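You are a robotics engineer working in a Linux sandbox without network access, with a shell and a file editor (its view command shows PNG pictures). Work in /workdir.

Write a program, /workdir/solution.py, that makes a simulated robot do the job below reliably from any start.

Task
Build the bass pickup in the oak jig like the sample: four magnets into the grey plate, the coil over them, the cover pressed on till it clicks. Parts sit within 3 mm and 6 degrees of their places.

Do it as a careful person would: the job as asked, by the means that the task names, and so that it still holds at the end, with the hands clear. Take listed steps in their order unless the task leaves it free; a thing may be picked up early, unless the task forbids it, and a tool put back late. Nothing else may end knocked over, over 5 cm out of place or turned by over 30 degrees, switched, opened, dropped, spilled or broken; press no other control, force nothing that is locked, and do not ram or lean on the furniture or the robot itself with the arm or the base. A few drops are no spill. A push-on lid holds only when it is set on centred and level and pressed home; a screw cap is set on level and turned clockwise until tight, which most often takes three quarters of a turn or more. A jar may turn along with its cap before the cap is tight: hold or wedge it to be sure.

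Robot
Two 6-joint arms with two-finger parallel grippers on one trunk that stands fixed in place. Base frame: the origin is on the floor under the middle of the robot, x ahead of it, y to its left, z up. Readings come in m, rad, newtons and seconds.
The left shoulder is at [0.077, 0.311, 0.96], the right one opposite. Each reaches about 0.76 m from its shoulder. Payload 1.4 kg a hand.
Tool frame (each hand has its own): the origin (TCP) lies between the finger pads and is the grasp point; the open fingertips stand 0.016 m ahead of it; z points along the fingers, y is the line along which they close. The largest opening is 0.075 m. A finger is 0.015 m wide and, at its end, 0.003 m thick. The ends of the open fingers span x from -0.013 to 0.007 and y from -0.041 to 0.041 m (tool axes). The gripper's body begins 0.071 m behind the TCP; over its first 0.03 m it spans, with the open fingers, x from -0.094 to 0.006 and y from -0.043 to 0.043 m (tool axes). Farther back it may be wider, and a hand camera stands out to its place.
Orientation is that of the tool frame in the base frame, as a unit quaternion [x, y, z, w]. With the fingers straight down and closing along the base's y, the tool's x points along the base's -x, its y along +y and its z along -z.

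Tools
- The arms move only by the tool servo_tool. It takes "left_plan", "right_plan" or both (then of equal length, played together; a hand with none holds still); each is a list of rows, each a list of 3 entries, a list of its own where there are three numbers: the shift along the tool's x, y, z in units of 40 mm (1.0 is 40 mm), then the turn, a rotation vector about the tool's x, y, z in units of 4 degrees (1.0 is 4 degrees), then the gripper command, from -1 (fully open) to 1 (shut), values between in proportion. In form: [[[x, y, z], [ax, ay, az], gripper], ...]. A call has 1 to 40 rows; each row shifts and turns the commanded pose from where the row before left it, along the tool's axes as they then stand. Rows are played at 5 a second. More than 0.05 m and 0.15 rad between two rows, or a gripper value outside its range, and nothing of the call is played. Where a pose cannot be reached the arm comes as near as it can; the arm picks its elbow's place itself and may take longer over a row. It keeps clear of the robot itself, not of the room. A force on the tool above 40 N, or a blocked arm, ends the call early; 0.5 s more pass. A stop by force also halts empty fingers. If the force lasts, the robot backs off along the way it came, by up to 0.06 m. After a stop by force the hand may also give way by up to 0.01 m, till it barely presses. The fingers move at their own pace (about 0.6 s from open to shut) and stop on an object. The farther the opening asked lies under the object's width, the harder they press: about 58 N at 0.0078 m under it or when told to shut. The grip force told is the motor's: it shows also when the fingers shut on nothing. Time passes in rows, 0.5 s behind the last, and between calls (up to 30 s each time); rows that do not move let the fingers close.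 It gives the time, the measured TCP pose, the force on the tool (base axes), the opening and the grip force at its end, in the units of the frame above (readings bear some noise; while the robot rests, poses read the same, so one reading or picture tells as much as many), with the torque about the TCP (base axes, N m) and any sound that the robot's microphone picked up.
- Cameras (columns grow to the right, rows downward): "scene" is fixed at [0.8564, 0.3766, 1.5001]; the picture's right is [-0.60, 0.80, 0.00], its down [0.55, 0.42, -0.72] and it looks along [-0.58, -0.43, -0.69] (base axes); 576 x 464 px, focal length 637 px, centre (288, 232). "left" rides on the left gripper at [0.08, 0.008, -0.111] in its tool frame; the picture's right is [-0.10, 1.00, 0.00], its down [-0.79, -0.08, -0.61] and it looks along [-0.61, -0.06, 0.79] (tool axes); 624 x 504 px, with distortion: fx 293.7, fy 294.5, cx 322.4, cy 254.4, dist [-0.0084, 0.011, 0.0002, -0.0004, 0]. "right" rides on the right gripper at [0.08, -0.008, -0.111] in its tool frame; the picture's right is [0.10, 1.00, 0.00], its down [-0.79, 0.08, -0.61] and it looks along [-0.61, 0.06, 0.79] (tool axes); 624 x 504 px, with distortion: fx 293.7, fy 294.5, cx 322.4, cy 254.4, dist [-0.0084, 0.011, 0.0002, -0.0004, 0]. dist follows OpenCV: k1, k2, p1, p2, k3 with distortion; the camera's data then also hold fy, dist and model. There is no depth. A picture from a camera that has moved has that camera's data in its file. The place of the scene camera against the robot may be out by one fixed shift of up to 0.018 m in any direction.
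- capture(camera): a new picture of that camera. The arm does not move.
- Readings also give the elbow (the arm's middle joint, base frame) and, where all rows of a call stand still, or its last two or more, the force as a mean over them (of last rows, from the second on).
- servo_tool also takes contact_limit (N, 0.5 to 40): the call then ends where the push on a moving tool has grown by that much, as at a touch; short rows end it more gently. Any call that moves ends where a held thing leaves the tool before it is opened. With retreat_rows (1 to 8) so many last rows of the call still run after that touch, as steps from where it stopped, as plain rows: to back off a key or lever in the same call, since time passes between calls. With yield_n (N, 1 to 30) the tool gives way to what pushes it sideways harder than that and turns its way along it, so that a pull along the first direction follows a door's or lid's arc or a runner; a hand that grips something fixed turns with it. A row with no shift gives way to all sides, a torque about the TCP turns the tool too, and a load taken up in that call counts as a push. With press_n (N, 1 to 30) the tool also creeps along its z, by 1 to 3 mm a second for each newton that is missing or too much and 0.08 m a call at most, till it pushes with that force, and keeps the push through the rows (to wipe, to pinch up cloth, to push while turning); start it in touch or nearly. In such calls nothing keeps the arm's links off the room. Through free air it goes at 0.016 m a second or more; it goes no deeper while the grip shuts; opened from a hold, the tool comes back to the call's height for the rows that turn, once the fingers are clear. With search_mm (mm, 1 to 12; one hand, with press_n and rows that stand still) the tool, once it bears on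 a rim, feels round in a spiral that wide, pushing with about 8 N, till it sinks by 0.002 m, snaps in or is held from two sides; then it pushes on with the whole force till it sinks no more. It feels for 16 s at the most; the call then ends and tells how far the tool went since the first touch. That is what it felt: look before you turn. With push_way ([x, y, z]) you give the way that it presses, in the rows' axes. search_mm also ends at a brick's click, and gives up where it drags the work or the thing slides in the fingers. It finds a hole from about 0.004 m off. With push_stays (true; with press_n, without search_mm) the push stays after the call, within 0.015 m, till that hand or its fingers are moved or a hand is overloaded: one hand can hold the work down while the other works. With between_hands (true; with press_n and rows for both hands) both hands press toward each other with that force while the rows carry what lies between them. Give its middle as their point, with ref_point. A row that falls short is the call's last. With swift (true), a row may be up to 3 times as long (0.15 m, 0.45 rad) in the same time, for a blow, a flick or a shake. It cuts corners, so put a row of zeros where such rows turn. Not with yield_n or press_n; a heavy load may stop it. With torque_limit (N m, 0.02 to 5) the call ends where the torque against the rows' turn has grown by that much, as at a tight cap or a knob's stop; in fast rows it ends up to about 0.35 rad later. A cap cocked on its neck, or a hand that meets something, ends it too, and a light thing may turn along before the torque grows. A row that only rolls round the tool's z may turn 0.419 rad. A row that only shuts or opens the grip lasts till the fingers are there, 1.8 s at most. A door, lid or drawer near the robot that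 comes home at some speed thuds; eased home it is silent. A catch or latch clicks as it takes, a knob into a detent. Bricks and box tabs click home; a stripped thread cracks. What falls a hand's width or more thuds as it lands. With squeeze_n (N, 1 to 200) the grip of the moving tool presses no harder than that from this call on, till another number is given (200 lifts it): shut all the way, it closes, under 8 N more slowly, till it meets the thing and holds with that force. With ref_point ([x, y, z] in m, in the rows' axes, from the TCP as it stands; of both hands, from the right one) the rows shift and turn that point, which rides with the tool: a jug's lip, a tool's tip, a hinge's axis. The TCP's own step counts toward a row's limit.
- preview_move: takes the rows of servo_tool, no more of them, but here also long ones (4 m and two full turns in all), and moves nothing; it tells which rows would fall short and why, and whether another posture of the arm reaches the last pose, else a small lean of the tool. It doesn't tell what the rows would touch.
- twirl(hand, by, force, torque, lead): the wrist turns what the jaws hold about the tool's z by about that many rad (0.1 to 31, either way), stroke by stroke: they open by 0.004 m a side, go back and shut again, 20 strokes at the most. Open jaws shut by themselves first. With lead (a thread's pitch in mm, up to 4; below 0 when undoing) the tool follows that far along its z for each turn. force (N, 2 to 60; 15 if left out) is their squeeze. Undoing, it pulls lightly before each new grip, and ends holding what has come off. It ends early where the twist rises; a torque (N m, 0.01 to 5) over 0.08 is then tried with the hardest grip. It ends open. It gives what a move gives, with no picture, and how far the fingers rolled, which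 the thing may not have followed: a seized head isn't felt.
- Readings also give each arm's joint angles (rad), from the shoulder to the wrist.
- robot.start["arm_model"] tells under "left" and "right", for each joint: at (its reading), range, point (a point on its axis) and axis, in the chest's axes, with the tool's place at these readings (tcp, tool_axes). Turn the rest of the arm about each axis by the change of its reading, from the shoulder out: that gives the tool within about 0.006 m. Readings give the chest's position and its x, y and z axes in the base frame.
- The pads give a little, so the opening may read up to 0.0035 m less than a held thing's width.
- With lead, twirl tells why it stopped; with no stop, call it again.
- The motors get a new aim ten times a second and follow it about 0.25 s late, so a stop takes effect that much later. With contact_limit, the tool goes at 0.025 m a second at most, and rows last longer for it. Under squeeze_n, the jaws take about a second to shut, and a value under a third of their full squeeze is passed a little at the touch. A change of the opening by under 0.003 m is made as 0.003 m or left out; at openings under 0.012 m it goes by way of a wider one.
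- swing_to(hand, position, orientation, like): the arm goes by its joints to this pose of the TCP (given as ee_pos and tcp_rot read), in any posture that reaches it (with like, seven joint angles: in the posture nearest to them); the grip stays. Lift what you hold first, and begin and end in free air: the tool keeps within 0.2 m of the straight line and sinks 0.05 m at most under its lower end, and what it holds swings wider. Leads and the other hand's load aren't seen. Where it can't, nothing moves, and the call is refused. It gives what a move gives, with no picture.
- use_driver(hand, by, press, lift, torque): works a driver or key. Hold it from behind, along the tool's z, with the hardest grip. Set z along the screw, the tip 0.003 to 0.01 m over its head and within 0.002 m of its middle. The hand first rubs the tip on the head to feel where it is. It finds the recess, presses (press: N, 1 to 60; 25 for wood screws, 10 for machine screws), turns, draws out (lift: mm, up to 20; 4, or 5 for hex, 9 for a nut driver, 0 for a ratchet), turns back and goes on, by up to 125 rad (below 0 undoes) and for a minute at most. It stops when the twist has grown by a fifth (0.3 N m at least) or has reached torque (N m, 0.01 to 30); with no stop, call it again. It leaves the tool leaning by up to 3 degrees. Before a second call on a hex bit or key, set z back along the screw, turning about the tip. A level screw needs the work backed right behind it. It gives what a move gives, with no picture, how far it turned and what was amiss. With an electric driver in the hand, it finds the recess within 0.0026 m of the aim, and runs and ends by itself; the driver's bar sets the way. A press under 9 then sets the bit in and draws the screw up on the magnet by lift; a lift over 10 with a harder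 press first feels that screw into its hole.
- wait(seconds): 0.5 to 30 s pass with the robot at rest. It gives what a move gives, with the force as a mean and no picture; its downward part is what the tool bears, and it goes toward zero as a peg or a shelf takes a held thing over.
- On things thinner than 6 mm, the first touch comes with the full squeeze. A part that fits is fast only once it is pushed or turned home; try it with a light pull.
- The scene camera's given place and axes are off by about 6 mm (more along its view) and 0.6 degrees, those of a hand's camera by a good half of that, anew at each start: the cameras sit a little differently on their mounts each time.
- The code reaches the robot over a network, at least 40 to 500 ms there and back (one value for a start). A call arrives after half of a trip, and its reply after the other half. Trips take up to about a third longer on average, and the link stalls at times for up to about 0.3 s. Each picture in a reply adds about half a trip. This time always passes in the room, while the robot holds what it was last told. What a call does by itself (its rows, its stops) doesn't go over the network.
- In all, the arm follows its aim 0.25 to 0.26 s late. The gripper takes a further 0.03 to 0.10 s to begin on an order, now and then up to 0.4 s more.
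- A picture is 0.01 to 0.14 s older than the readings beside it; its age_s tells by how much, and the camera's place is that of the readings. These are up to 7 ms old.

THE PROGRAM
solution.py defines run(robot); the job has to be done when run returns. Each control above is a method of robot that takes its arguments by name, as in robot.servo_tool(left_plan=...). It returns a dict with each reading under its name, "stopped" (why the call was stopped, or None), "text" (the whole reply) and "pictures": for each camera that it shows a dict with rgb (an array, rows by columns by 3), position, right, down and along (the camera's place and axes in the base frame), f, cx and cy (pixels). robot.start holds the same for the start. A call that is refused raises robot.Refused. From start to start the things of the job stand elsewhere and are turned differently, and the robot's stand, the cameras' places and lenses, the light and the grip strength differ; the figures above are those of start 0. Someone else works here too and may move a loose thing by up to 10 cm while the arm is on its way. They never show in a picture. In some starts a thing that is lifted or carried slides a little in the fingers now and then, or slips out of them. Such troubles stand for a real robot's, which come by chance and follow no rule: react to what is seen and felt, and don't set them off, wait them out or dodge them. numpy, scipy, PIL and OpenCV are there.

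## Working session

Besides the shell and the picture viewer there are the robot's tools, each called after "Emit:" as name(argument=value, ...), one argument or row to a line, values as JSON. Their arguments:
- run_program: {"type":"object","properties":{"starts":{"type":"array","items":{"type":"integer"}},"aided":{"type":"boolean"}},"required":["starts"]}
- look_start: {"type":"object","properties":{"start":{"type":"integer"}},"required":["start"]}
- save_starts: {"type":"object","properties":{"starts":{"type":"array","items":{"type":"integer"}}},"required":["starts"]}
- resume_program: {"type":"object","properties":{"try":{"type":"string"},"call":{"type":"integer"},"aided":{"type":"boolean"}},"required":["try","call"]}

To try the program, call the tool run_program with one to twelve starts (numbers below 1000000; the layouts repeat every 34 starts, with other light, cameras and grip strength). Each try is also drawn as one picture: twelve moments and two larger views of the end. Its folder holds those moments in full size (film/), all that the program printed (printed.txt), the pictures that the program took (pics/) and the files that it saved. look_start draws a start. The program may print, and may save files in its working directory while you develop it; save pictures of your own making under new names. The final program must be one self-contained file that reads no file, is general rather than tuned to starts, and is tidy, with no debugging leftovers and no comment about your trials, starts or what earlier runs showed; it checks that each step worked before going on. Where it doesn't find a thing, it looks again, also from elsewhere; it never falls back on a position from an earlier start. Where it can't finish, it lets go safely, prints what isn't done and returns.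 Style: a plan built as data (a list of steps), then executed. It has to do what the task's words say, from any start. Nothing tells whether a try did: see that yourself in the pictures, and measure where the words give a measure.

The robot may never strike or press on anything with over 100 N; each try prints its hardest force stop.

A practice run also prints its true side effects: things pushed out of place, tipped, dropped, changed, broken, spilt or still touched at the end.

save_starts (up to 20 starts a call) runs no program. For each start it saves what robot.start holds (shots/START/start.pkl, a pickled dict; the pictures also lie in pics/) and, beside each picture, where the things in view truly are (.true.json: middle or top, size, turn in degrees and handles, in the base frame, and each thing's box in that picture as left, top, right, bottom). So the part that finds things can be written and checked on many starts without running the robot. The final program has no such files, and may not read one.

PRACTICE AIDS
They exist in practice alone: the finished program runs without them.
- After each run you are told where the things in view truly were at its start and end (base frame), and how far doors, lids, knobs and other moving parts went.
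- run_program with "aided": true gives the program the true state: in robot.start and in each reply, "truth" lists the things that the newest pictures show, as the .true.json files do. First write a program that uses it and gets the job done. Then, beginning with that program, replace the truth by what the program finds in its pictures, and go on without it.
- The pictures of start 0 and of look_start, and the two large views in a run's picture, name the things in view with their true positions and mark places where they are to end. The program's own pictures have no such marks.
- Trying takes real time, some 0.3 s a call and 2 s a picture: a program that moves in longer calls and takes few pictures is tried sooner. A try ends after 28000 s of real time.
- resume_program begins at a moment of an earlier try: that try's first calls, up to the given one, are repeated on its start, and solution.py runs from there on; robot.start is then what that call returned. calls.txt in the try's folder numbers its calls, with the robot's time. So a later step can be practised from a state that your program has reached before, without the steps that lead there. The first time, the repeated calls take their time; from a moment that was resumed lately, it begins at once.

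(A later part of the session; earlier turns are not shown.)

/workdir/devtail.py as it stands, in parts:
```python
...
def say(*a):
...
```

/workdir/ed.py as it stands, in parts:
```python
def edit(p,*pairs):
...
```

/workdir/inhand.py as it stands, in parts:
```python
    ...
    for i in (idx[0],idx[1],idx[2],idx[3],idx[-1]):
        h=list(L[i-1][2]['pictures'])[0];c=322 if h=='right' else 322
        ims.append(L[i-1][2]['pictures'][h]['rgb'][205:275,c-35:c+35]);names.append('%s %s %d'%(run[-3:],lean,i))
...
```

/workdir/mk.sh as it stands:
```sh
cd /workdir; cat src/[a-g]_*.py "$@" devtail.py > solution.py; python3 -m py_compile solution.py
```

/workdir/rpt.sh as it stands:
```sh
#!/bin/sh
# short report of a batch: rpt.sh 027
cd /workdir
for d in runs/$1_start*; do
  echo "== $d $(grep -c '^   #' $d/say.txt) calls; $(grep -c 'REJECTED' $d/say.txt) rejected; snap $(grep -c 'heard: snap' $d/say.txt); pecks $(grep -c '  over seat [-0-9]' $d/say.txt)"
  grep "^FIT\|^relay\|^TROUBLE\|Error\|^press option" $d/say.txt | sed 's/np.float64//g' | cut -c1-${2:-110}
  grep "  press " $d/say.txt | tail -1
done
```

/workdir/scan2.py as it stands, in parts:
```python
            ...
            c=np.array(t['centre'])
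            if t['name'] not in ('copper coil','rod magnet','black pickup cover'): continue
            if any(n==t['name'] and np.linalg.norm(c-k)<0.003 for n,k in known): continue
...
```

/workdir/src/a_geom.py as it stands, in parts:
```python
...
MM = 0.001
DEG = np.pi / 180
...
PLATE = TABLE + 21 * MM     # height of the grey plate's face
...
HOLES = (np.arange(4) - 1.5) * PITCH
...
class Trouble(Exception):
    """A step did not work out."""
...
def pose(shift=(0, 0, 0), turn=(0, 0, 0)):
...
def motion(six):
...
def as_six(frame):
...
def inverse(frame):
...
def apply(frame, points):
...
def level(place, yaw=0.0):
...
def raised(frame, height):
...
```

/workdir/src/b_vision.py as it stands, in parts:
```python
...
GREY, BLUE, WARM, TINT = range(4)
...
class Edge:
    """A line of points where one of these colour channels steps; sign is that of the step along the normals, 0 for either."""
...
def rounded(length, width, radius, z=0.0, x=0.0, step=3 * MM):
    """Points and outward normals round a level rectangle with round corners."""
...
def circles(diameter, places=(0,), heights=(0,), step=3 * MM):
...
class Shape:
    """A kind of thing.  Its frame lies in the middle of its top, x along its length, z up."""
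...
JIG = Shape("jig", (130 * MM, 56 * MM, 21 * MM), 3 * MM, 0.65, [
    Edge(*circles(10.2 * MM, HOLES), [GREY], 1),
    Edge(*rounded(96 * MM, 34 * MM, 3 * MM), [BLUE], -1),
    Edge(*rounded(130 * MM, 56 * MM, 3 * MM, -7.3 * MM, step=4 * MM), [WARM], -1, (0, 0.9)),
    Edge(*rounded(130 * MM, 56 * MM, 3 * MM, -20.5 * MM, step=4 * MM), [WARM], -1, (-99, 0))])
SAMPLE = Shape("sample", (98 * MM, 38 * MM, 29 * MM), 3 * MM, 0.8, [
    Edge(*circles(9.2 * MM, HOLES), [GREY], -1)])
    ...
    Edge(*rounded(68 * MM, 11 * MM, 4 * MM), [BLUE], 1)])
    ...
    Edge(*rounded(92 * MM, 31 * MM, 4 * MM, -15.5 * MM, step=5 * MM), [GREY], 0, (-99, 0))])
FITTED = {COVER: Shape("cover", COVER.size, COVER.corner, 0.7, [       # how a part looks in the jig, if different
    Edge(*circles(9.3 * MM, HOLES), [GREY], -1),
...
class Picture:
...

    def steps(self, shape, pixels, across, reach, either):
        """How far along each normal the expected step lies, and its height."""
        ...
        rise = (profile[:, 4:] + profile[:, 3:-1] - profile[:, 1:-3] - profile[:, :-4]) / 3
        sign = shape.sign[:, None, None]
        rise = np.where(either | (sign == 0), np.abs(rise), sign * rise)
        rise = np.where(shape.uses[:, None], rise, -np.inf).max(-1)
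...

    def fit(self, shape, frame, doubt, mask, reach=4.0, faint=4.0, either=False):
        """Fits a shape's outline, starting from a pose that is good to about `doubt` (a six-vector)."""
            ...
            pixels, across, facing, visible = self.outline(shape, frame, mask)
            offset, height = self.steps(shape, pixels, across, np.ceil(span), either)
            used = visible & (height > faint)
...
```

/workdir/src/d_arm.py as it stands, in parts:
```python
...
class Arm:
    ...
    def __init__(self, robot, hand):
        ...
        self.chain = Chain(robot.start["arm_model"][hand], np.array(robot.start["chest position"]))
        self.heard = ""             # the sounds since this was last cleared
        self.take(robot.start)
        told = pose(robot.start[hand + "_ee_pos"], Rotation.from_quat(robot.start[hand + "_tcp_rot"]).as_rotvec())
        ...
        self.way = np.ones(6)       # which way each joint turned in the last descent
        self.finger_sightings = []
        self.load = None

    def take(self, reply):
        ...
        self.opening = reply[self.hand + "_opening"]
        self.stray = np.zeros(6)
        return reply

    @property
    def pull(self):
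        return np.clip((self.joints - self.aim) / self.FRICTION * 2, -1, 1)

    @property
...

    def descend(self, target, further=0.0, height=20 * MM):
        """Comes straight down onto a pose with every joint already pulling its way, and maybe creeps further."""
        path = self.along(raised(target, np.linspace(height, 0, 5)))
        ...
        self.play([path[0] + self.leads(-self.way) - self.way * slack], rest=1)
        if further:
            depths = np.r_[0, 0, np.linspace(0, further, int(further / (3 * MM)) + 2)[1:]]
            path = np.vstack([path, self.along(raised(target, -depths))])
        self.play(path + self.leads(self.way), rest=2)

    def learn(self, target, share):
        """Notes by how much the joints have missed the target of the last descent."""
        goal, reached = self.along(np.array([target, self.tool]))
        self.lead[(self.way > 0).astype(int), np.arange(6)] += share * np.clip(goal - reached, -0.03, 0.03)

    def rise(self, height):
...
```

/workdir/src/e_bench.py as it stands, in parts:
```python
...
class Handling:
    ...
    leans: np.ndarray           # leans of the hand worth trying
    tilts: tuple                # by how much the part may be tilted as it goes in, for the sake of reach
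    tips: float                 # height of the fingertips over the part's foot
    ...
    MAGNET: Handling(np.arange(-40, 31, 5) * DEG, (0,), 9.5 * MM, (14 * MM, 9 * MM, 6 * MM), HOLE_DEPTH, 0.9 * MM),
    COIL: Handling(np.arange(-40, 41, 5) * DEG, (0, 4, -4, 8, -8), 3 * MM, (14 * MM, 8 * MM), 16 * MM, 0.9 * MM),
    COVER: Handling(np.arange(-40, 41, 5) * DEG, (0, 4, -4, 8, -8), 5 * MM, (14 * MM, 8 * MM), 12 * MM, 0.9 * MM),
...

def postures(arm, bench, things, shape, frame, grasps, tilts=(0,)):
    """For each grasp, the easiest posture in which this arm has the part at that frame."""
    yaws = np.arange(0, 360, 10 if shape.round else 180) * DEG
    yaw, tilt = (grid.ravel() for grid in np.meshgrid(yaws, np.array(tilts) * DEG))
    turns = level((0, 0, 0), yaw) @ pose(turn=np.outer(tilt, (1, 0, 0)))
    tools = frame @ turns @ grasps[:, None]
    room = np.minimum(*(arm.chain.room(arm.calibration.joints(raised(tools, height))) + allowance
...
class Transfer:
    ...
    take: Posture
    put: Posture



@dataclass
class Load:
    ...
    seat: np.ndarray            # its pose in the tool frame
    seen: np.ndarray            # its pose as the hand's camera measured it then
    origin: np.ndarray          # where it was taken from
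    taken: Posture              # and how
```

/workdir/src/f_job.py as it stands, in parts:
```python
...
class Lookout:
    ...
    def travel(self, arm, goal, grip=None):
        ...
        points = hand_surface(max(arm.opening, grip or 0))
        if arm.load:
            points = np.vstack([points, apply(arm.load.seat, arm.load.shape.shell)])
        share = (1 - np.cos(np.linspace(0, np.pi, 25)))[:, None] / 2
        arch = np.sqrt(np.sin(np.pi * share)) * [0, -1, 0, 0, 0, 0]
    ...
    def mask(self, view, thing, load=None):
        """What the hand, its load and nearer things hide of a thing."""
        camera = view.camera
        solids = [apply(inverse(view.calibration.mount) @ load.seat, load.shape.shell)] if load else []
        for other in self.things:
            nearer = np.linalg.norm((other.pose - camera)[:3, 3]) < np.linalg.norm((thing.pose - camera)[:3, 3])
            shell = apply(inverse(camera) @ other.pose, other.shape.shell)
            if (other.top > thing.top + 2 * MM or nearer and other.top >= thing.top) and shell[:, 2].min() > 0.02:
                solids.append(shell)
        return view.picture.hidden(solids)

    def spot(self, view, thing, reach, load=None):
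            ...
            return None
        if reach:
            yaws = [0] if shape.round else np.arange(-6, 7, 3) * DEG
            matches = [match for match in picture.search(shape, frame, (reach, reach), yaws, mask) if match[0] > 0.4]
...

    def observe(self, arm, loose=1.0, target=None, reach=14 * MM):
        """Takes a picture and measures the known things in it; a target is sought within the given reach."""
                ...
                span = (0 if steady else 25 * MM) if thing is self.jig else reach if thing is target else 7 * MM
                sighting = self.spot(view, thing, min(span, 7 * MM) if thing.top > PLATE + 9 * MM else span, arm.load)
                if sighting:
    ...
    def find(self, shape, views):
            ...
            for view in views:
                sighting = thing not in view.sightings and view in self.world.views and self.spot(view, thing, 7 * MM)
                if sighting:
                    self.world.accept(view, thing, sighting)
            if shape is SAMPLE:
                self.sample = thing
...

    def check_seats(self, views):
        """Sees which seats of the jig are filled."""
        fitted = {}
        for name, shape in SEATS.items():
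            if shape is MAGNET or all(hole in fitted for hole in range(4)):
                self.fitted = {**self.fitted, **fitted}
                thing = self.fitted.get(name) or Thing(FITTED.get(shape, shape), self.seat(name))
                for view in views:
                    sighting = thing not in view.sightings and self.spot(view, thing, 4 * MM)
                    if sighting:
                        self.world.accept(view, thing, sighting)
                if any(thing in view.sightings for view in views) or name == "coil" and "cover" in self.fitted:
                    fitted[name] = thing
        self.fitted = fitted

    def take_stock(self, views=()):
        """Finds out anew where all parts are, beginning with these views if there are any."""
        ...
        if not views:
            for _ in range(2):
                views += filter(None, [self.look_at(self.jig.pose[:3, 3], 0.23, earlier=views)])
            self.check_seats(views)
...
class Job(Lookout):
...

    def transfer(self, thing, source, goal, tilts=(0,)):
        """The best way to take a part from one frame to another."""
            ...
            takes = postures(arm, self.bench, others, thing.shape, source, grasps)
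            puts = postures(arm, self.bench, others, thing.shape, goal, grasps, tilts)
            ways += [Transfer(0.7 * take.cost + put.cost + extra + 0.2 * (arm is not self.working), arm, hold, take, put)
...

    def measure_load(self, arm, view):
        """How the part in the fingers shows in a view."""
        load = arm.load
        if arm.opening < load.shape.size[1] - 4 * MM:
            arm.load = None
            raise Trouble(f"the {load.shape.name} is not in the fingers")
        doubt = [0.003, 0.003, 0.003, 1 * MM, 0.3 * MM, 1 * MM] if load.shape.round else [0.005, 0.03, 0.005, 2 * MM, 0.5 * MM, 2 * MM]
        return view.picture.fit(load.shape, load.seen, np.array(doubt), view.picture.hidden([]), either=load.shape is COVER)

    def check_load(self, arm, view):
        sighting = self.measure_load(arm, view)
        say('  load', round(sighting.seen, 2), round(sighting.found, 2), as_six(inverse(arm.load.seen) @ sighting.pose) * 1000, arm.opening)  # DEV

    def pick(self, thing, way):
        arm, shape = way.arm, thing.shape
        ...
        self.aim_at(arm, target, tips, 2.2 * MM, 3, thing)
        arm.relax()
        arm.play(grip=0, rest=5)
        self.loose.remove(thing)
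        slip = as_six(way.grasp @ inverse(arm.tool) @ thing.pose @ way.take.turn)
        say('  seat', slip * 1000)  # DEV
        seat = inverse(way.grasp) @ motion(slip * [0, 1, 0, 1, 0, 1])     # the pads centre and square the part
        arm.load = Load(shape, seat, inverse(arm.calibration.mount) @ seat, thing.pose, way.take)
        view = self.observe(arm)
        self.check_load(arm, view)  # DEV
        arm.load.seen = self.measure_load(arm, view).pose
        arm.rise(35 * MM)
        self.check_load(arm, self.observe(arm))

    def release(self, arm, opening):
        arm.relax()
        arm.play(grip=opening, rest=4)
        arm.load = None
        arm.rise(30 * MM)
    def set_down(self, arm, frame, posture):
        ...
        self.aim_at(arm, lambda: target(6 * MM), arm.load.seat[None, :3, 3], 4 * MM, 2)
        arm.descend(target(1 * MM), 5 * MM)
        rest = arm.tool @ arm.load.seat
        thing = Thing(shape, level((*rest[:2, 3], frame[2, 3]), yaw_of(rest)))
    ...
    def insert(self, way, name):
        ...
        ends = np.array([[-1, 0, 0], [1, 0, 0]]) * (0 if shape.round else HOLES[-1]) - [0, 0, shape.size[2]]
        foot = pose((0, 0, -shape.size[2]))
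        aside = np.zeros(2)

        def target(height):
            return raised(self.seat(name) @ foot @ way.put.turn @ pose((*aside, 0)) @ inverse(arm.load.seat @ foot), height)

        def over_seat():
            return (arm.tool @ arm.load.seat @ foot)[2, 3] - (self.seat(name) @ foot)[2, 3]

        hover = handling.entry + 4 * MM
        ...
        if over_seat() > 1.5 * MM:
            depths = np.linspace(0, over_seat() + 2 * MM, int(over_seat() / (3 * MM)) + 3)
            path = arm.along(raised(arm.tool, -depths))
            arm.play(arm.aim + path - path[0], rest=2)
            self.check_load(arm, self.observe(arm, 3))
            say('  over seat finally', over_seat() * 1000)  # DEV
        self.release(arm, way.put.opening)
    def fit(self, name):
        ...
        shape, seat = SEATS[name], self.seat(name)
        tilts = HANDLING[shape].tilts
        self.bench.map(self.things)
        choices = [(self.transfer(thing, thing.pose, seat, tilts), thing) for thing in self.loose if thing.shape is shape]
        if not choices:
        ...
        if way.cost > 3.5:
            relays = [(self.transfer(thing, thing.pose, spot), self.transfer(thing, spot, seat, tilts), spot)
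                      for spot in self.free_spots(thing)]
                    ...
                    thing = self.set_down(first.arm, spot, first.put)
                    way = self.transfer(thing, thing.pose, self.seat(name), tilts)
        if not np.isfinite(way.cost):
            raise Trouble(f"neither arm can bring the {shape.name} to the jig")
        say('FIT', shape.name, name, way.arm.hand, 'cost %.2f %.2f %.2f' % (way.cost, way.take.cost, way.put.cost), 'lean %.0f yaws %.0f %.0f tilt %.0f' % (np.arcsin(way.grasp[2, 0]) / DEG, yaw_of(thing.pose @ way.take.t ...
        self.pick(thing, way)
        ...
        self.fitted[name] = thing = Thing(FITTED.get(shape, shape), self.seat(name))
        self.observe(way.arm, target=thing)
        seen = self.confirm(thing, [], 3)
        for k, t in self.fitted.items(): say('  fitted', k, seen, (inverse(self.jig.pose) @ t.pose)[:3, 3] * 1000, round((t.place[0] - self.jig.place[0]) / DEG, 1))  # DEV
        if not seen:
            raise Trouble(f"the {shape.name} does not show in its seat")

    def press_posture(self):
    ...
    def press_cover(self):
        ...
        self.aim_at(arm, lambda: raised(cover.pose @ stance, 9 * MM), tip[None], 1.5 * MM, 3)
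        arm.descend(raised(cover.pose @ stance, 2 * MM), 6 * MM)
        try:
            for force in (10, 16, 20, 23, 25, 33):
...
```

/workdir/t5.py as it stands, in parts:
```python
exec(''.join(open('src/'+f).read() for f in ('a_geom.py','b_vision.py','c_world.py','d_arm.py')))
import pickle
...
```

```bash
cd /workdir && cat > ev.py <<'EOF'
import pickle,glob,numpy as np
src=''.join(open(f).read() for f in sorted(glob.glob('/workdir/src/[a-g]_*.py')))
exec(compile(src,'src','exec'));say=lambda *a:None
np.set_printoptions(precision=2,suppress=True,linewidth=200)
NAMES={'magnet':'rod magnet','coil':'copper coil','cover':'black pickup cover'}
SH={'magnet':MAGNET,'coil':COIL,'cover':COVER,'jig':JIG,'sample':SAMPLE}
class Blk:
    def __init__(s,v): s.opening=v['opening'];s.calibration=type('C',(),{'mount':v['mount']})
def views(pat='029',want=lambda v:True):
    for d in sorted(glob.glob('/workdir/runs/%s*/views.pkl'%pat)):
        V=pickle.load(open(d,'rb'));st,L=pickle.load(open(d.replace('views','log'),'rb'))
        for v in V:
            if not want(v): continue
            r=L[v['i']-1][2];p=Picture(r['pictures'][v['hand']]);Arm.block(Blk(v),p)
            v['run']=d.split('/')[-2];yield v,p,r.get('truth',[])
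        del L
EOF
cat > t14.py <<'EOF'
exec(open('/workdir/ev.py').read())
rows=[]
for v,p,T in views('029',lambda v:v['anchored'] and not v['load']):
    plate=[t for t in T if 'plate' in t['name'] and 'grey' in t['name']]
    if not plate: continue
    c=np.array(plate[0]['centre']);cam=v['camera'];J=v['jig'];ax=J[:3,0]*[0,1,0];ax=np.sign(ax)
    has=lambda n,q:any(t['name']==NAMES[n] and np.linalg.norm(np.array(t['centre'])[:2]-q[:2])<0.003 and 0.82<t['centre'][2]<0.832 for t in T)
    coil,cover=has('coil',c),has('cover',c)
    mags=[has('magnet',c+ax*h) for h in HOLES]
    for name in SEATS:
        sh=SEATS[name]
        seat=J@pose((HOLES[name],0,16*MM)) if sh is MAGNET else J@pose((0,0,sh.size[2]))
        truth=mags[name] if sh is MAGNET else coil if sh is COIL else cover
        if cover and sh is not COVER: continue
        sh=FITTED.get(sh,sh)
        fr=inverse(cam)@seat;d=np.linalg.norm(fr[:3,3]);steep=(cam[2,3]-seat[2,3])/d
        if d>0.33 or steep<0.45: continue
        solids=[apply(inverse(cam)@J@pose((h,0,16*MM)),MAGNET.shell[MAGNET.shell[:,2]>-1e-3]) for h in HOLES] if sh is COIL else []
        solids=[np.vstack([s,s-4*MM*(inverse(cam))[:3,2]]) for s in solids]
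        mask=p.hidden(solids,1)
        _,_,facing,vis=p.outline(sh,fr,mask)
        if vis.sum()<0.6*facing.sum(): continue
        s=p.fit(sh,fr,np.array([0.003]*3+[1*MM]*3),mask,3)
        off=as_six(inverse(fr)@s.pose)[3:]*1000
        rows.append((v['run'],v['i'],sh.name,truth,coil,s.found,s.seen,d,steep,*off))
pickle.dump(rows,open('rp/rows.pkl','wb'))
for n in ('magnet','coil','cover'):
  for tr in (True,False):
    for co in (False,True):
      a=np.array([r[5:] for r in rows if r[2]==n and r[3]==tr and r[4]==co])
      if len(a): print(n,tr,'coil',co,len(a),'found pct',np.percentile(a[:,0],[0,2,10,50,90,98,100]),'off',np.percentile(np.linalg.norm(a[:,4:6],axis=1),[50,90,100]))
EOF
python3 t14.py
```

```text
magnet True coil False 236 found pct [0.   0.5  0.62 0.94 1.   1.   1.  ] off [0.48 0.76 1.12]
magnet True coil True 294 found pct [0.25 0.42 0.58 0.83 0.96 1.   1.  ] off [0.54 0.82 2.56]
magnet False coil False 372 found pct [0.   0.   0.   0.17 0.29 0.42 0.62] off [0.2  1.19 2.25]
coil True coil True 70 found pct [0.78 0.81 0.82 0.94 0.99 1.   1.  ] off [1.49 1.72 3.44]
coil False coil False 147 found pct [0.   0.03 0.07 0.23 0.31 0.34 0.4 ] off [1.16 2.09 2.82]
cover True coil True 28 found pct [0.64 0.65 0.66 0.78 0.86 0.93 0.98] off [0.49 0.81 1.29]
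cover False coil False 152 found pct [0.   0.04 0.07 0.2  0.42 0.53 0.57] off [0.6  1.67 3.28]
cover False coil True 72 found pct [0.25 0.28 0.3  0.44 0.55 0.58 0.58] off [0.74 1.14 2.83]
```

```bash
cd /workdir && cat > t15.py <<'EOF'
exec(open('/workdir/ev.py').read())
import sys
HELD={'coil':COIL,'cover':Shape("cover",COVER.size,COVER.corner,0.5,[Edge(*circles(10.4*MM,HOLES),[GREY],0),
    Edge(*rounded(92*MM,31*MM,4*MM,step=2*MM),[GREY,WARM],0,(-0.05,99))])}
def best(p,sh,ref,mask,prev):
    _,across,facing,vis=p.outline(sh,ref,mask)
    g=np.array(list(itertools.product(np.arange(-0.12,0.121,0.02),np.arange(-3,3.1,0.5)*MM,np.arange(-10,2.1,0.5)*MM)))
    six=np.zeros((len(g),6));six[:,[1,3,5]]=g
    tries=ref@motion(six)
    px=p.project(apply(tries,sh.points[vis]));a=across[vis]
    shade=np.log(p.channels[...,GREY]+20)
    rise=p.sample(shade,px+0.8*a)-p.sample(shade,px-0.8*a)
    rise=np.where(sh.sign[vis]==0,np.abs(rise),rise*sh.sign[vis])
    sc=np.tanh(rise/0.12).mean(1)-0.01*np.sum(((g-prev)/[0.06,2*MM,6*MM])**2,1)
    i=sc.argmax();return tries[i],g[i],sc[i]
last=None
for v,p,T in views('029',lambda v:v['load'] and v['load'][0]!='magnet'):
    n,seat,seen=v['load'];sh=HELD[n];key=(v['run'],n,seat.tobytes())
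    mask=p.hidden([]);d=np.array([0.005,0.02,0.005,1*MM,0.5*MM,1.5*MM])
    if key!=last:
        last=key;ref=p.fit(sh,inverse(v['mount'])@seat,np.array([0.005,0.01,0.005,2*MM,0.5*MM,2*MM]),mask,3).pose;print('\n',v['run'][-3:],n,end=' ');prev=np.zeros(3)
    fr,g,sc=best(p,sh,ref,mask,prev)
    s=p.fit(sh,fr,d,mask,1.5);e=as_six(inverse(ref)@s.pose)*1000;prev=e[[1,3,5]]/1000
    c=apply(v['tool']@seat,np.array([[0,0,-sh.size[2]/2]]))[0]
    t=[np.array(t['centre']) for t in T if t['name']==NAMES[n]]
    print('(%d %.1f %.1f|%.0f|%.2f)'%(e[1],e[3],e[5],(t[0]-c)[2]*1000 if t else np.nan,s.found),end='')
EOF
python3 t15.py
```

```text
 136 coil (0 -0.5 0.2|0|0.98)(0 -0.8 0.3|1|0.84)(-4 -2.4 0.6|0|0.76)(-4 -2.8 0.8|0|0.81)(-4 -2.7 0.8|1|0.82)(0 -3.4 1.1|1|0.84)(8 -2.9 1.3|-1|0.83)(3 -2.5 1.2|-1|0.83)
 136 cover (0 0.0 0.0|0|0.79)(-1 -0.0 -0.3|-0|0.77)(-45 -1.2 -3.2|-2|0.87)(-47 -1.1 -3.9|-3|0.80)(-49 -1.2 -3.5|-2|0.81)(-28 -1.0 -3.4|-3|0.79)(-30 -1.6 -2.3|-2|0.78)(-49 -1.0 -5.0|-2|0.74)
 141 coil (7 -0.3 0.7|-0|0.96)(8 -0.2 0.6|0|0.96)(3 -0.3 0.6|1|0.80)(15 -0.7 1.7|1|0.86)(16 -0.7 1.6|0|0.82)(14 -0.7 1.5|-1|0.82)(7 -0.4 0.9|-0|0.89)(9 -0.7 2.2|-1|0.82)
 141 cover (1 -0.3 0.2|0|0.88)(-9 -0.6 -0.4|-0|0.82)(2 0.4 -0.2|-0|0.71)(-1 0.6 -0.5|0|0.87)(-2 0.4 -0.4|-4|0.95)(-1 0.7 -0.6|-0|0.81)(0 1.4 -0.9|-0|0.82)(-2 0.9 -0.8|1|0.81)(-3 0.6 -0.8|-0|0.81)(-12 0.6 -1.4|0|0.78)
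 146 coil (1 0.0 0.2|0|0.99)(18 0.1 0.2|0|0.95)(87 -0.2 -4.1|0|0.76)(95 -0.2 -3.7|1|0.81)(113 0.1 -2.9|1|0.82)(135 -0.4 -5.7|1|0.79)(60 0.5 1.3|0|0.90)(39 0.3 1.4|1|0.79)
 146 cover (0 0.2 -0.1|0|0.83)(-2 0.7 -0.2|0|0.94)(0 1.3 -0.4|-0|0.92)(0 0.9 -0.3|0|0.94)(-1 1.6 -0.5|-0|0.90)(0 1.3 -0.4|-0|0.88)(0 1.7 -1.1|-0|0.80)
 156 coil (0 0.0 -0.0|-0|0.91)(2 -1.9 0.6|-0|0.81)(2 -1.6 0.5|-1|0.70)(2 -1.5 0.5|-0|0.75)(2 -1.1 0.3|-0|0.71)(3 -1.0 0.4|-0|0.74)(3 -1.7 0.6|-1|0.85)(1 -1.7 0.7|-1|0.78)
 156 cover (0 -0.0 0.0|0|0.69)(8 0.1 -0.1|-0|0.85)(12 0.1 -0.9|-1|0.74)(9 0.1 -0.3|-1|0.88)(10 0.1 -0.6|-0|0.79)(4 0.0 -0.7|-0|0.76)(-45 -0.7 -1.2|-1|0.70)
 157 coil (2 -0.4 0.6|-0|0.92)(2 -0.7 0.9|0|0.92)(-11 -0.6 0.3|-1|1.00)
 157 coil (-2 -0.0 0.2|0|1.00)(-2 -0.0 0.2|0|1.00)(1 0.0 0.1|1|0.98)(0 0.0 0.2|1|0.93)(1 0.1 0.4|1|0.96)(1 0.1 0.3|1|0.94)(0 0.0 0.1|1|0.97)(1 0.1 0.2|1|0.95)
 159 coil (10 0.2 0.4|0|0.89)(-1 0.2 -0.1|1|0.76)(15 -2.5 1.5|-0|0.76)(13 -2.1 1.3|-0|0.75)(6 -2.8 1.2|1|0.74)(-3 -0.3 0.0|-0|0.81)(1 0.1 -0.1|0|0.80)
 159 cover (1 -0.0 0.2|0|0.81)(-14 -0.0 -4.4|-5|0.93)(-37 -0.3 -7.2|-6|0.80)(-2 -0.2 -7.6|-6|0.62)(-2 -0.2 -7.6|-6|0.82)(-9 -0.2 -7.9|-6|0.78)(-21 -0.2 -7.5|-6|0.80)(0 -0.1 -7.9|-6|0.71)(-3 -0.2 -7.4|-6|0.77)(0 -0.1 -7.9|-6|0.84)(0 -0.1 -7.3|-5|0.78)(-10 -0.3 -7.2|-6|0.71)(-4 -0.4 -6.8|-6|0.73)(41 -0.2 -4.6|-6|0.74)(40 0.0 -5.3|-5|0.72)
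 166 coil (0 -0.5 0.1|0|0.93)(0 -0.8 0.3|1|0.90)(2 -1.6 0.6|-1|0.85)(0 -1.4 0.5|-0|0.89)(2 -2.0 0.7|-1|0.89)(3 -1.7 0.6|-0|0.87)(2 -1.6 0.5|-1|0.85)(1 0.1 -0.1|-1|0.88)
 166 cover (-1 -0.0 -0.0|-0|0.90)(0 0.0 0.0|-1|0.81)(4 0.1 -0.5|-0|0.95)(4 0.1 -1.0|-1|0.82)(0 0.0 -0.4|-1|0.89)(3 0.0 -1.0|-0|0.75)(1 -0.0 -0.6|-0|0.72)(-36 -0.7 -0.3|-1|0.68)
```

```bash
cd /workdir && cat ed.py && cat > e1.py <<'EOF'
from ed import edit
edit('b_vision.py',
("def steps(self, shape, pixels, across, reach, either):","def steps(self, shape, pixels, across, reach):"),
("        sign = shape.sign[:, None, None]\n        rise = np.where(either | (sign == 0), np.abs(rise), sign * rise)","        sign = shape.sign[:, None, None]\n        rise = np.where(sign == 0, np.abs(rise), sign * rise)"),
("reach=4.0, faint=4.0, either=False):","reach=4.0, faint=4.0):"),
("np.ceil(span), either)","np.ceil(span))"),
('FITTED = {COVER: Shape("cover", COVER.size, COVER.corner, 0.7, [','FITTED = {COVER: Shape("cover", COVER.size, COVER.corner, 0.6, ['))
edit('d_arm.py',
("""        self.heard = ""             # the sounds since this was last cleared
""","""        self.heard = ""             # all sounds so far
        self.load = None
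"""),
("""        self.finger_sightings = []
        self.load = None
""","""        self.finger_sightings = []
"""),
("""        self.stray = np.zeros(6)
        return reply
""","""        self.stray = np.zeros(6)
        if self.load and abs(self.opening - self.load.shape.size[1]) > 4 * MM:
            name, self.load = self.load.shape.name, None
            self.relax()
            raise Trouble(f"the {name} is not in the fingers")
        return reply
"""),
('''    def descend(self, target, further=0.0, height=20 * MM):
        """Comes straight down onto a pose with every joint already pulling its way, and maybe creeps further."""''',
'''    def descend(self, target, height=20 * MM):
        """Comes straight down onto a pose with every joint already pulling its way."""'''),
("""        if further:
            depths = np.r_[0, 0, np.linspace(0, further, int(further / (3 * MM)) + 2)[1:]]
            path = np.vstack([path, self.along(raised(target, -depths))])
        self.play(path + self.leads(self.way), rest=2)
""",'''        self.play(path + self.leads(self.way), rest=2)

    def sink(self, depth):
        """Creeps on downward after a descent; the soft joints give where something is in the way."""
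        path = self.along(raised(self.tool, -np.linspace(0, depth, int(depth / (2 * MM)) + 2)))
        self.play(self.aim + path[1:] - path[0], rest=2)
'''))
edit('e_bench.py',
("# by how much the part may be tilted as it goes in, for the sake of reach","# by how many degrees the part may be tilted, for the sake of reach"),
("3 * MM, (14 * MM, 8 * MM), 16 * MM","3 * MM, (14 * MM, 8 * MM), 15 * MM"),
("def postures(arm, bench, things, shape, frame, grasps, tilts=(0,)):","def postures(arm, bench, things, shape, frame, grasps):"),
("np.meshgrid(yaws, np.array(tilts) * DEG))","np.meshgrid(yaws, np.array(HANDLING[shape].tilts) * DEG))"),
("""    turns = level((0, 0, 0), yaw) @ pose(turn=np.outer(tilt, (1, 0, 0)))
""","""    foot = pose((0, 0, -shape.size[2]))
    turns = raised(foot @ level((0, 0, 0), yaw) @ pose(turn=np.outer(tilt, (1, 0, 0))) @ inverse(foot), np.abs(tilt) * shape.size[1] / 2)
"""),
("""    put: Posture



""","""    put: Posture


"""),
("""    seen: np.ndarray            # its pose as the hand's camera measured it then
""",""))
edit('f_job.py',
("""        camera = view.camera
        solids = [apply(inverse(view.calibration.mount) @ load.seat, load.shape.shell)] if load else []
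        for other in self.things:
            nearer = np.linalg.norm((other.pose - camera)[:3, 3]) < np.linalg.norm((thing.pose - camera)[:3, 3])
            shell = apply(inverse(camera) @ other.pose, other.shape.shell)
            if (other.top > thing.top + 2 * MM or nearer and other.top >= thing.top) and shell[:, 2].min() > 0.02:
                solids.append(shell)
        return view.picture.hidden(solids)
""","""        seen, floor = inverse(view.camera), thing.top + thing.shape.points[:, 2].min()
        solids = [apply(inverse(view.calibration.mount) @ load.seat, load.shape.shell)] if load else []
        for other in self.things:
            shell = apply(seen, np.maximum(apply(other.pose, other.shape.shell), [-np.inf, -np.inf, floor]))
            if other.top > thing.top + 2 * MM and shell[:, 2].min() > 0.02:
                solids.append(shell)
        return view.picture.hidden(solids)
"""),
("What the hand, its load and nearer things hide","What the hand, its load and taller things hide"),
("""        if reach:
            yaws""","""        if reach and thing.top < PLATE + 10 * MM:       # in its seat a part has no room to stray
            yaws"""),
("self.spot(view, thing, min(span, 7 * MM) if thing.top > PLATE + 9 * MM else span, arm.load)","self.spot(view, thing, span, arm.load)"),
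('''        """Sees which seats of the jig are filled."""
        fitted = {}
        for name, shape in SEATS.items():
            if shape is MAGNET or all(hole in fitted for hole in range(4)):
                self.fitted = {**self.fitted, **fitted}
                thing = self.fitted.get(name) or Thing(FITTED.get(shape, shape), self.seat(name))
                for view in views:
                    sighting = thing not in view.sightings and self.spot(view, thing, 4 * MM)
                    if sighting:
                        self.world.accept(view, thing, sighting)
                if any(thing in view.sightings for view in views) or name == "coil" and "cover" in self.fitted:
                    fitted[name] = thing
        self.fitted = fitted
''','''        """Sees which seats of the jig are filled; what lay under a part that shows is still there."""
        known, self.fitted = self.fitted, {}
        for name in range(4):
            self.check_seat(name, known, views)
        shown, self.fitted = self.fitted, {**{name: known[name] for name in range(4) if name in known}, **self.fitted}
        if len(self.fitted) < 4 or not (self.check_seat("coil", known, views) or "coil" in known and self.check_seat("cover", known, views)):
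            self.fitted = shown
        elif "cover" in self.fitted:
            self.fitted["coil"] = known["coil"]

    def check_seat(self, name, known, views):
        thing = known.get(name) or Thing(FITTED.get(SEATS[name], SEATS[name]), self.seat(name))
        if sum(self.sight(view, thing, 0) for view in views) > len(views) / 2:
            self.fitted[name] = thing
        return name in self.fitted
'''),
("""    def observe(self, arm""",'''    def sight(self, view, thing, reach, load=None):
        """Measures a thing in a view, and tells whether it shows there."""
        sighting = thing not in view.sightings and self.spot(view, thing, reach, load)
        if sighting:
            self.world.accept(view, thing, sighting)
        return thing in view.sightings

    def observe(self, arm'''),
("""                sighting = self.spot(view, thing, span, arm.load)
                if sighting:
                    self.world.accept(view, thing, sighting)
""","""                self.sight(view, thing, span, arm.load)
"""),
("""                sighting = thing not in view.sightings and view in self.world.views and self.spot(view, thing, 7 * MM)
                if sighting:
                    self.world.accept(view, thing, sighting)
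""","""                if view in self.world.views:
                    self.sight(view, thing, 7 * MM)
"""),
("""            for _ in range(2):
                views += filter""","""            for _ in range(3):
                views += filter"""),
("def transfer(self, thing, source, goal, tilts=(0,)):","def transfer(self, thing, source, goal):"),
("thing.shape, goal, grasps, tilts)","thing.shape, goal, grasps)"),
("""            if arm.load:
                self.check_load(arm, view)
""",""),
('''    def measure_load(self, arm, view):
        """How the part in the fingers shows in a view."""
        load = arm.load
        if arm.opening < load.shape.size[1] - 4 * MM:
            arm.load = None
            raise Trouble(f"the {load.shape.name} is not in the fingers")
        doubt = [0.003, 0.003, 0.003, 1 * MM, 0.3 * MM, 1 * MM] if load.shape.round else [0.005, 0.03, 0.005, 2 * MM, 0.5 * MM, 2 * MM]
        return view.picture.fit(load.shape, load.seen, np.array(doubt), view.picture.hidden([]), either=load.shape is COVER)

    def check_load(self, arm, view):
        sighting = self.measure_load(arm, view)
        say('  load', round(sighting.seen, 2), round(sighting.found, 2), as_six(inverse(arm.load.seen) @ sighting.pose) * 1000, arm.opening)  # DEV

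''',''),
("""        arm.load = Load(shape, seat, inverse(arm.calibration.mount) @ seat, thing.pose, way.take)
        view = self.observe(arm)
        self.check_load(arm, view)  # DEV
        arm.load.seen = self.measure_load(arm, view).pose
        arm.rise(35 * MM)
        self.check_load(arm, self.observe(arm))
""","""        arm.load = Load(shape, seat, thing.pose, way.take)
        arm.rise(35 * MM)
"""),
("""        arm.relax()
        arm.play(grip=opening, rest=4)
        arm.load = None
""","""        arm.relax()
        arm.load = None
        arm.play(grip=opening, rest=4)
"""),
("        arm.descend(target(1 * MM), 5 * MM)\n","        arm.sink(10 * MM)\n"),
("""        foot = pose((0, 0, -shape.size[2]))
        aside = np.zeros(2)

        def target(height):
            return raised(self.seat(name) @ foot @ way.put.turn @ pose((*aside, 0)) @ inverse(arm.load.seat @ foot), height)

        def over_seat():
            return (arm.tool @ arm.load.seat @ foot)[2, 3] - (self.seat(name) @ foot)[2, 3]
""","""        aside = np.zeros(2)

        def target(height):
            return raised(self.seat(name) @ way.put.turn @ pose((*aside, 0)) @ inverse(arm.load.seat), height)

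        def over_seat():
            return ((arm.tool - target(0)) @ arm.load.seat)[2, 3]
"""),
("""        self.check_load(arm, self.observe(arm))
        for aside in self.PECKS:
            self.aim_at(arm, lambda: target(hover), apply(arm.load.seat, ends), handling.accuracy, 3)
            arm.descend(target(handling.entry - 1.5 * MM), 7 * MM)
            self.check_load(arm, self.observe(arm, 3))
""","""        self.observe(arm)
        pecks = list(self.PECKS)
        while pecks:
            aside = pecks.pop(0)
            self.aim_at(arm, lambda: target(hover), apply(arm.load.seat, ends), handling.accuracy, 4)
            arm.sink(over_seat() - handling.entry + 8.5 * MM)
            self.observe(arm, 3)
"""),
("""                break
            arm.relax()
            arm.rise(10 * MM)
""","""                break
            if shape.round and over_seat() > handling.entry + 1 * MM:       # it touches early, so it has slid down in the fingers
                arm.load.seat = arm.load.seat @ pose((0, 0, handling.entry - over_seat()))
                pecks = list(self.PECKS)
            arm.relax()
            arm.rise(10 * MM)
"""),
("""            depths = np.linspace(0, over_seat() + 2 * MM, int(over_seat() / (3 * MM)) + 3)
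            path = arm.along(raised(arm.tool, -depths))
            arm.play(arm.aim + path - path[0], rest=2)
            self.check_load(arm, self.observe(arm, 3))
""","""            arm.sink(over_seat() + 2 * MM)
"""),
("        tilts = HANDLING[shape].tilts\n",""),
("self.transfer(thing, thing.pose, seat, tilts), thing)","self.transfer(thing, thing.pose, seat), thing)"),
("self.transfer(thing, spot, seat, tilts), spot)","self.transfer(thing, spot, seat), spot)"),
("self.seat(name), tilts)","self.seat(name))"),
("'lean %.0f yaws %.0f %.0f tilt %.0f'","'lean %.0f yaws %.0f %.0f tilt %.0f %.0f'"),
("way.put.turn[2, 1] / DEG), way","way.take.turn[2, 1] / DEG, way.put.turn[2, 1] / DEG), way"),
("""        self.observe(way.arm, target=thing)
        seen = self.confirm(thing, [], 3)
""","""        view = self.observe(way.arm, target=thing)
        seen = self.confirm(thing, [], 3) or thing in view.sightings
"""),
("        arm.descend(raised(cover.pose @ stance, 2 * MM), 6 * MM)\n","        arm.sink(13 * MM)\n"),
)
EOF
python3 e1.py && sh mk.sh && grep -n "check_load\|measure_load\|tilts" src/*.py
```

```text
def edit(p,*pairs):
    p='/workdir/src/'+p;s=open(p).read()
    for a,b in pairs:
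        assert a in s,a
        s=s.replace(a,b)
    open(p,'w').write(s)
src/e_bench.py:74:    tilts: tuple                # by how many degrees the part may be tilted, for the sake of reach
src/e_bench.py:106:    yaw, tilt = (grid.ravel() for grid in np.meshgrid(yaws, np.array(HANDLING[shape].tilts) * DEG))
```

```bash
cd /workdir && python3 - <<'EOF'
from ed import edit
s=open('src/f_job.py').read()
a=s.index('    def check_seats');b=s.index('    def take_stock')
s=s[:a]+'''    def check_seats(self, views):
        """Sees which seats of the jig are filled; what lay under a part that shows is still there."""
        def shows(name):
            thing = self.fitted.get(name) or Thing(FITTED.get(SEATS[name], SEATS[name]), self.seat(name))
            seen = sum(self.sight(view, thing, 0) for view in views) > len(views) / 2
            if seen:
                self.fitted[name] = thing
            return seen

        self.fitted.pop("cover", None)
        if not (len(self.fitted) >= 4 and shows("coil") or "coil" in self.fitted and shows("cover")):
            self.fitted = {hole: self.fitted[hole] for hole in range(4) if shows(hole)}

'''+s[b:]
open('src/f_job.py','w').write(s)
edit('f_job.py',("""        if not seen:
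            raise""","""        if not seen:
            del self.fitted[name]
            raise"""))
EOF
sh mk.sh
```

```text
(no output)
```

Emit:
run_program(
  starts=[139,157,201,202],
  aided=true,
)

```text
start 139: the program ran to its end; ended at 590 s after 295 calls; force stops 0; side effects: none; picture: runs/030_start139/film.png
truly, at the start (base frame, m): copper coil middle [0.566, 0.171, 0.806], turned 83.0 degrees; rod magnet middle [0.419, 0.13, 0.81], turned -180.0 degrees; rod magnet middle [0.372, 0.097, 0.81], turned 40.0 degrees; rod magnet middle [0.409, -0.002, 0.81], turned 165.0 degrees; rod magnet middle [0.443, -0.241, 0.81], turned -58.0 degrees; black pickup cover middle [0.442, -0.044, 0.808], turned -172.0 degrees; grey bobbin plate middle [0.535, -0.05, 0.817], turned -90.0 degrees; mounted sample pickup middle [0.53, -0.2, 0.814], turned -90.0 degrees; ink pad lid middle [0.635, -0.115, 0.814], turned to -0.0 degrees (shut 0.0, open 115.0); black ink pad middle [0.637, -0.115, 0.806], turned -90.0 degrees
truly, at the end (base frame, m): copper coil middle [0.536, -0.05, 0.827], turned -90.0 degrees; black pickup cover middle [0.535, -0.05, 0.829], turned -91.0 degrees
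truly, parts that move: ink pad lid turns from 0 (shut) to 115 (open) degrees: -0 at the start, -0 to -0 on the way, -0 at the end; control plate volume knob turns from 0 (shut) to 300 (open) degrees: 0 at the start, 0 to 0 on the way, 0 at the end; control plate tone knob turns from 0 (shut) to 300 (open) degrees: 0 at the start, 0 to 0 on the way, 0 at the end

start 157: the program ran to its end; ended at 647 s after 302 calls; force stops 0; side effects: none; picture: runs/030_start157/film.png
truly, at the start (base frame, m): copper coil middle [0.493, 0.121, 0.806], turned 142.0 degrees; rod magnet middle [0.497, 0.045, 0.81], turned 133.0 degrees; rod magnet middle [0.44, 0.234, 0.81], turned 60.0 degrees; rod magnet middle [0.516, 0.19, 0.81], turned -169.0 degrees; rod magnet middle [0.548, 0.258, 0.81], turned -139.0 degrees; black pickup cover middle [0.473, -0.057, 0.808], turned 99.0 degrees; mounted sample pickup middle [0.58, -0.1, 0.814], turned -90.0 degrees; grey bobbin plate middle [0.585, 0.05, 0.817], turned -90.0 degrees; ink pad lid middle [0.685, -0.015, 0.814], turned to -0.0 degrees (shut 0.0, open 115.0); black ink pad middle [0.687, -0.015, 0.806], turned -90.0 degrees; mahogany offcut middle [0.78, -0.14, 0.822], turned -90.0 degrees
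truly, at the end (base frame, m): copper coil middle [0.585, 0.048, 0.827], turned -90.0 degrees; rod magnet middle [0.585, 0.021, 0.826], turned 103.0 degrees; rod magnet middle [0.585, 0.059, 0.826], turned -12.0 degrees; rod magnet middle [0.586, 0.04, 0.826], turned 121.0 degrees; rod magnet middle [0.586, 0.078, 0.826], turned 151.0 degrees; black pickup cover middle [0.585, 0.05, 0.829], turned 91.0 degrees
truly, parts that move: ink pad lid turns from 0 (shut) to 115 (open) degrees: -0 at the start, -0 to -0 on the way, -0 at the end

start 201: the program ran to its end; ended at 466 s after 263 calls; force stops 0; side effects: none; picture: runs/030_start201/film.png
truly, at the start (base frame, m): copper coil middle [0.325, -0.166, 0.806], turned -150.0 degrees; rod magnet middle [0.449, 0.124, 0.81], turned -170.0 degrees; rod magnet middle [0.335, -0.009, 0.81], turned 10.0 degrees; rod magnet middle [0.303, -0.01, 0.81], turned 100.0 degrees; rod magnet middle [0.303, -0.063, 0.81], turned 73.0 degrees; black pickup cover middle [0.326, 0.033, 0.808], turned 2.0 degrees; mounted sample pickup middle [0.43, -0.2, 0.814], turned -90.0 degrees; grey bobbin plate middle [0.435, -0.05, 0.817], turned -90.0 degrees; ink pad lid middle [0.535, -0.115, 0.814], turned to -0.0 degrees (shut 0.0, open 115.0); black ink pad middle [0.537, -0.115, 0.806], turned -90.0 degrees; white index card middle [0.58, 0.31, 0.8], turned -90.0 degrees; rubber stamp middle [0.55, -0.01, 0.839], turned -90.0 degrees; maple finish sample middle [0.62, 0.17, 0.806], turned -86.0 degrees; mahogany offcut middle [0.63, -0.24, 0.822], turned -90.0 degrees
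truly, at the end (base frame, m): rod magnet middle [0.435, -0.079, 0.826], turned -132.0 degrees; rod magnet middle [0.435, -0.04, 0.826], turned -21.0 degrees; rod magnet middle [0.435, -0.059, 0.826], turned 60.0 degrees; rod magnet middle [0.434, -0.022, 0.826], turned 103.0 degrees; black pickup cover middle [0.435, -0.05, 0.829], turned 90.0 degrees; mounted sample pickup middle [0.43, -0.2, 0.814], turned -90.0 degrees
truly, parts that move: ink pad lid turns from 0 (shut) to 115 (open) degrees: -0 at the start, -0 to -0 on the way, -0 at the end; control plate tone knob turns from 0 (shut) to 300 (open) degrees: 0 at the start, 0 to 0 on the way, 0 at the end; control plate volume knob turns from 0 (shut) to 300 (open) degrees: 0 at the start, 0 to 0 on the way, 0 at the end
the cover is no longer where it was

start 202: the program ran to its end; ended at 412 s after 240 calls; force stops 0; side effects: none; picture: runs/030_start202/film.png
truly, at the start (base frame, m): copper coil middle [0.359, -0.191, 0.806], turned 49.0 degrees; rod magnet middle [0.404, -0.083, 0.81], turned -107.0 degrees; rod magnet middle [0.374, -0.074, 0.81], turned -12.0 degrees; rod magnet middle [0.383, -0.274, 0.81], turned -109.0 degrees; rod magnet middle [0.524, -0.048, 0.81], turned -8.0 degrees; black pickup cover middle [0.433, 0.028, 0.808], turned -8.0 degrees; mounted sample pickup middle [0.48, -0.3, 0.814], turned -90.0 degrees; grey bobbin plate middle [0.485, -0.15, 0.817], turned -90.0 degrees; ink pad lid middle [0.585, -0.215, 0.814], turned to -0.0 degrees (shut 0.0, open 115.0); black ink pad middle [0.587, -0.215, 0.806], turned -90.0 degrees; rubber stamp middle [0.6, -0.11, 0.839], turned -90.0 degrees; white index card middle [0.63, 0.21, 0.8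], turned -90.0 degrees; mahogany offcut middle [0.68, -0.34, 0.822], turned -90.0 degrees
truly, at the end (base frame, m): copper coil middle [0.486, -0.148, 0.827], turned -90.0 degrees; rod magnet middle [0.486, -0.121, 0.826], turned -127.0 degrees; rod magnet middle [0.486, -0.14, 0.826], turned 144.0 degrees; rod magnet middle [0.485, -0.159, 0.826], turned 99.0 degrees; rod magnet middle [0.486, -0.178, 0.826], turned -1.0 degrees; black pickup cover middle [0.485, -0.15, 0.829], turned 90.0 degrees; mounted sample pickup middle [0.48, -0.3, 0.814], turned -90.0 degrees; grey bobbin plate middle [0.485, -0.15, 0.817], turned -90.0 degrees
truly, parts that move: ink pad lid turns from 0 (shut) to 115 (open) degrees: -0 at the start, -0 to -0 on the way, -0 at the end
```

```bash
cd /workdir && ./rpt.sh 030 100 | grep -v "^press opt"; grep -h "  over seat [-0-9]" runs/030*/say.txt | awk '{printf "%.1f ", $3}'; echo; grep -n "TRUE.*cover\|TROUBLE\|^FIT cover\|^STEP set the cover" runs/030_start201/say.txt | cut -c1-150 | head -12
```

```text
== runs/030_start139 295 calls; 0 rejected; snap 1; pecks 7
FIT magnet 3 right cost 0.35 -0.12 -0.09 lean -30 yaws 0 29 tilt 0 0 0.0235 0.0235
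FIT magnet 2 right cost 0.54 -0.12 -0.04 lean -35 yaws 10 79 tilt 0 0 0.0235 0.0235
FIT magnet 1 right cost 0.39 -0.09 0.32 lean 30 yaws 140 -91 tilt 0 0 0.0235 0.0235
FIT magnet 0 right cost 0.46 -0.09 -0.00 lean -30 yaws 50 79 tilt 0 0 0.0235 0.0235
relay 1.4064038341509255 0.7373478969361464 [0.4  0.11 0.81]
FIT coil coil right cost 0.96 -0.02 0.64 lean 30 yaws -60 -92 tilt 0 0 0.039 0.039
FIT cover cover right cost 0.78 -0.12 0.04 lean -40 yaws 7 88 tilt 0 0 0.045 0.045
  press 23 [-3.41, -1.26, 22.27] [ 0.78  3.59 -4.76]
== runs/030_start157 302 calls; 1 rejected; snap 1; pecks 6
FIT magnet 0 left cost 0.53 -0.12 -0.05 lean -35 yaws 0 -31 tilt 0 0 0.0235 0.0235
FIT magnet 1 left cost 1.07 -0.12 0.33 lean -40 yaws 0 -71 tilt 0 0 0.0235 0.0235
FIT magnet 2 left cost 0.84 -0.12 0.10 lean -40 yaws 0 -71 tilt 0 0 0.0235 0.0235
FIT magnet 3 left cost 0.80 -0.12 0.06 lean -40 yaws 0 -71 tilt 0 0 0.0235 0.0235
relay 0.04358516537463082 2.0001213419499457 [0.45 0.07 0.81]
FIT coil coil left cost 1.99 0.70 1.29 lean 35 yaws 60 89 tilt 0 -8 0.039 0.039
FIT cover cover right cost 3.39 0.15 2.88 lean 35 yaws -83 -91 tilt 0 8 0.045 0.045
  press 23 [-7.96, 2.14, 21.51] [-0.45  1.8  -5.53]
== runs/030_start201 263 calls; 0 rejected; snap 1; pecks 6
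FIT magnet 3 left cost -0.11 -0.10 -0.06 lean 15 yaws 40 69 tilt 0 0 0.0235 0.0235
FIT magnet 2 right cost 0.11 -0.12 -0.04 lean 20 yaws -50 -81 tilt 0 0 0.0235 0.0235
FIT magnet 1 right cost -0.13 -0.12 -0.06 lean 15 yaws -40 -81 tilt 0 0 0.0235 0.0235
FIT magnet 0 right cost 0.36 -0.06 -0.12 lean -30 yaws 50 89 tilt 0 0 0.0235 0.0235
FIT coil coil right cost -0.08 -0.08 -0.06 lean 0 yaws 29 89 tilt 0 0 0.039 0.039
FIT cover cover right cost -0.08 -0.09 -0.05 lean 0 yaws 0 88 tilt 0 0 0.045 0.045
TROUBLE the cover is no longer where it was
FIT cover cover right cost 0.05 -0.12 -0.09 lean -10 yaws 0 88 tilt 0 0 0.045 0.045
  press 23 [-2.91, -1.34, 21.75] [-1.2   1.55 -4.41]
== runs/030_start202 240 calls; 0 rejected; snap 1; pecks 6
FIT magnet 3 right cost -0.18 -0.12 -0.10 lean 10 yaws -60 -82 tilt 0 0 0.0235 0.0235
FIT magnet 2 right cost -0.19 -0.12 -0.10 lean 10 yaws 120 -82 tilt 0 0 0.0235 0.0235
FIT magnet 1 right cost -0.19 -0.12 -0.10 lean 10 yaws 70 -82 tilt 0 0 0.0235 0.0235
FIT magnet 0 right cost 0.02 0.18 -0.10 lean 10 yaws -90 -82 tilt 0 0 0.0235 0.0235
FIT coil coil right cost -0.12 -0.07 -0.07 lean 10 yaws 47 -93 tilt 0 0 0.039 0.039
FIT cover cover right cost 0.02 -0.02 -0.10 lean -10 yaws -10 87 tilt 0 0 0.045 0.045
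  press 23 [-3.14, -1.43, 21.65] [ 0.44 -0.13 -4.01]
0.3 -0.0 5.5 0.8 -0.1 6.5 4.9 -1.0 -0.6 0.1 0.2 7.2 4.8 -0.3 -0.5 -0.2 -0.3 6.9 3.7 -0.4 0.1 -0.1 0.1 7.6 3.2 
8:     TRUE coil [325, -166, 806] y-150 t0 cover [326, 33, 808] y2 t0 magnet [303, -10, 810] y100 t0 magnet [303, -63, 810] y73 t0 magnet [335, -9, 81
524:STEP set the cover on
526:FIT cover cover right cost -0.08 -0.09 -0.05 lean 0 yaws 0 88 tilt 0 0 0.045 0.045
539:TROUBLE the cover is no longer where it was
574:STEP set the cover on
576:FIT cover cover right cost 0.05 -0.12 -0.09 lean -10 yaws 0 88 tilt 0 0 0.045 0.045
603:     TRUE cover [433, -50, 858] y90 t0
608:     TRUE cover [435, -50, 847] y90 t0
613:     TRUE cover [435, -50, 833] y90 t0
622:     TRUE coil [435, -50, 827] y-90 t0 cover [435, -50, 830] y90 t0 magnet [434, -22, 826] y103 t0 magnet [435, -40, 826] y-21 t0 magnet [435, -59
```

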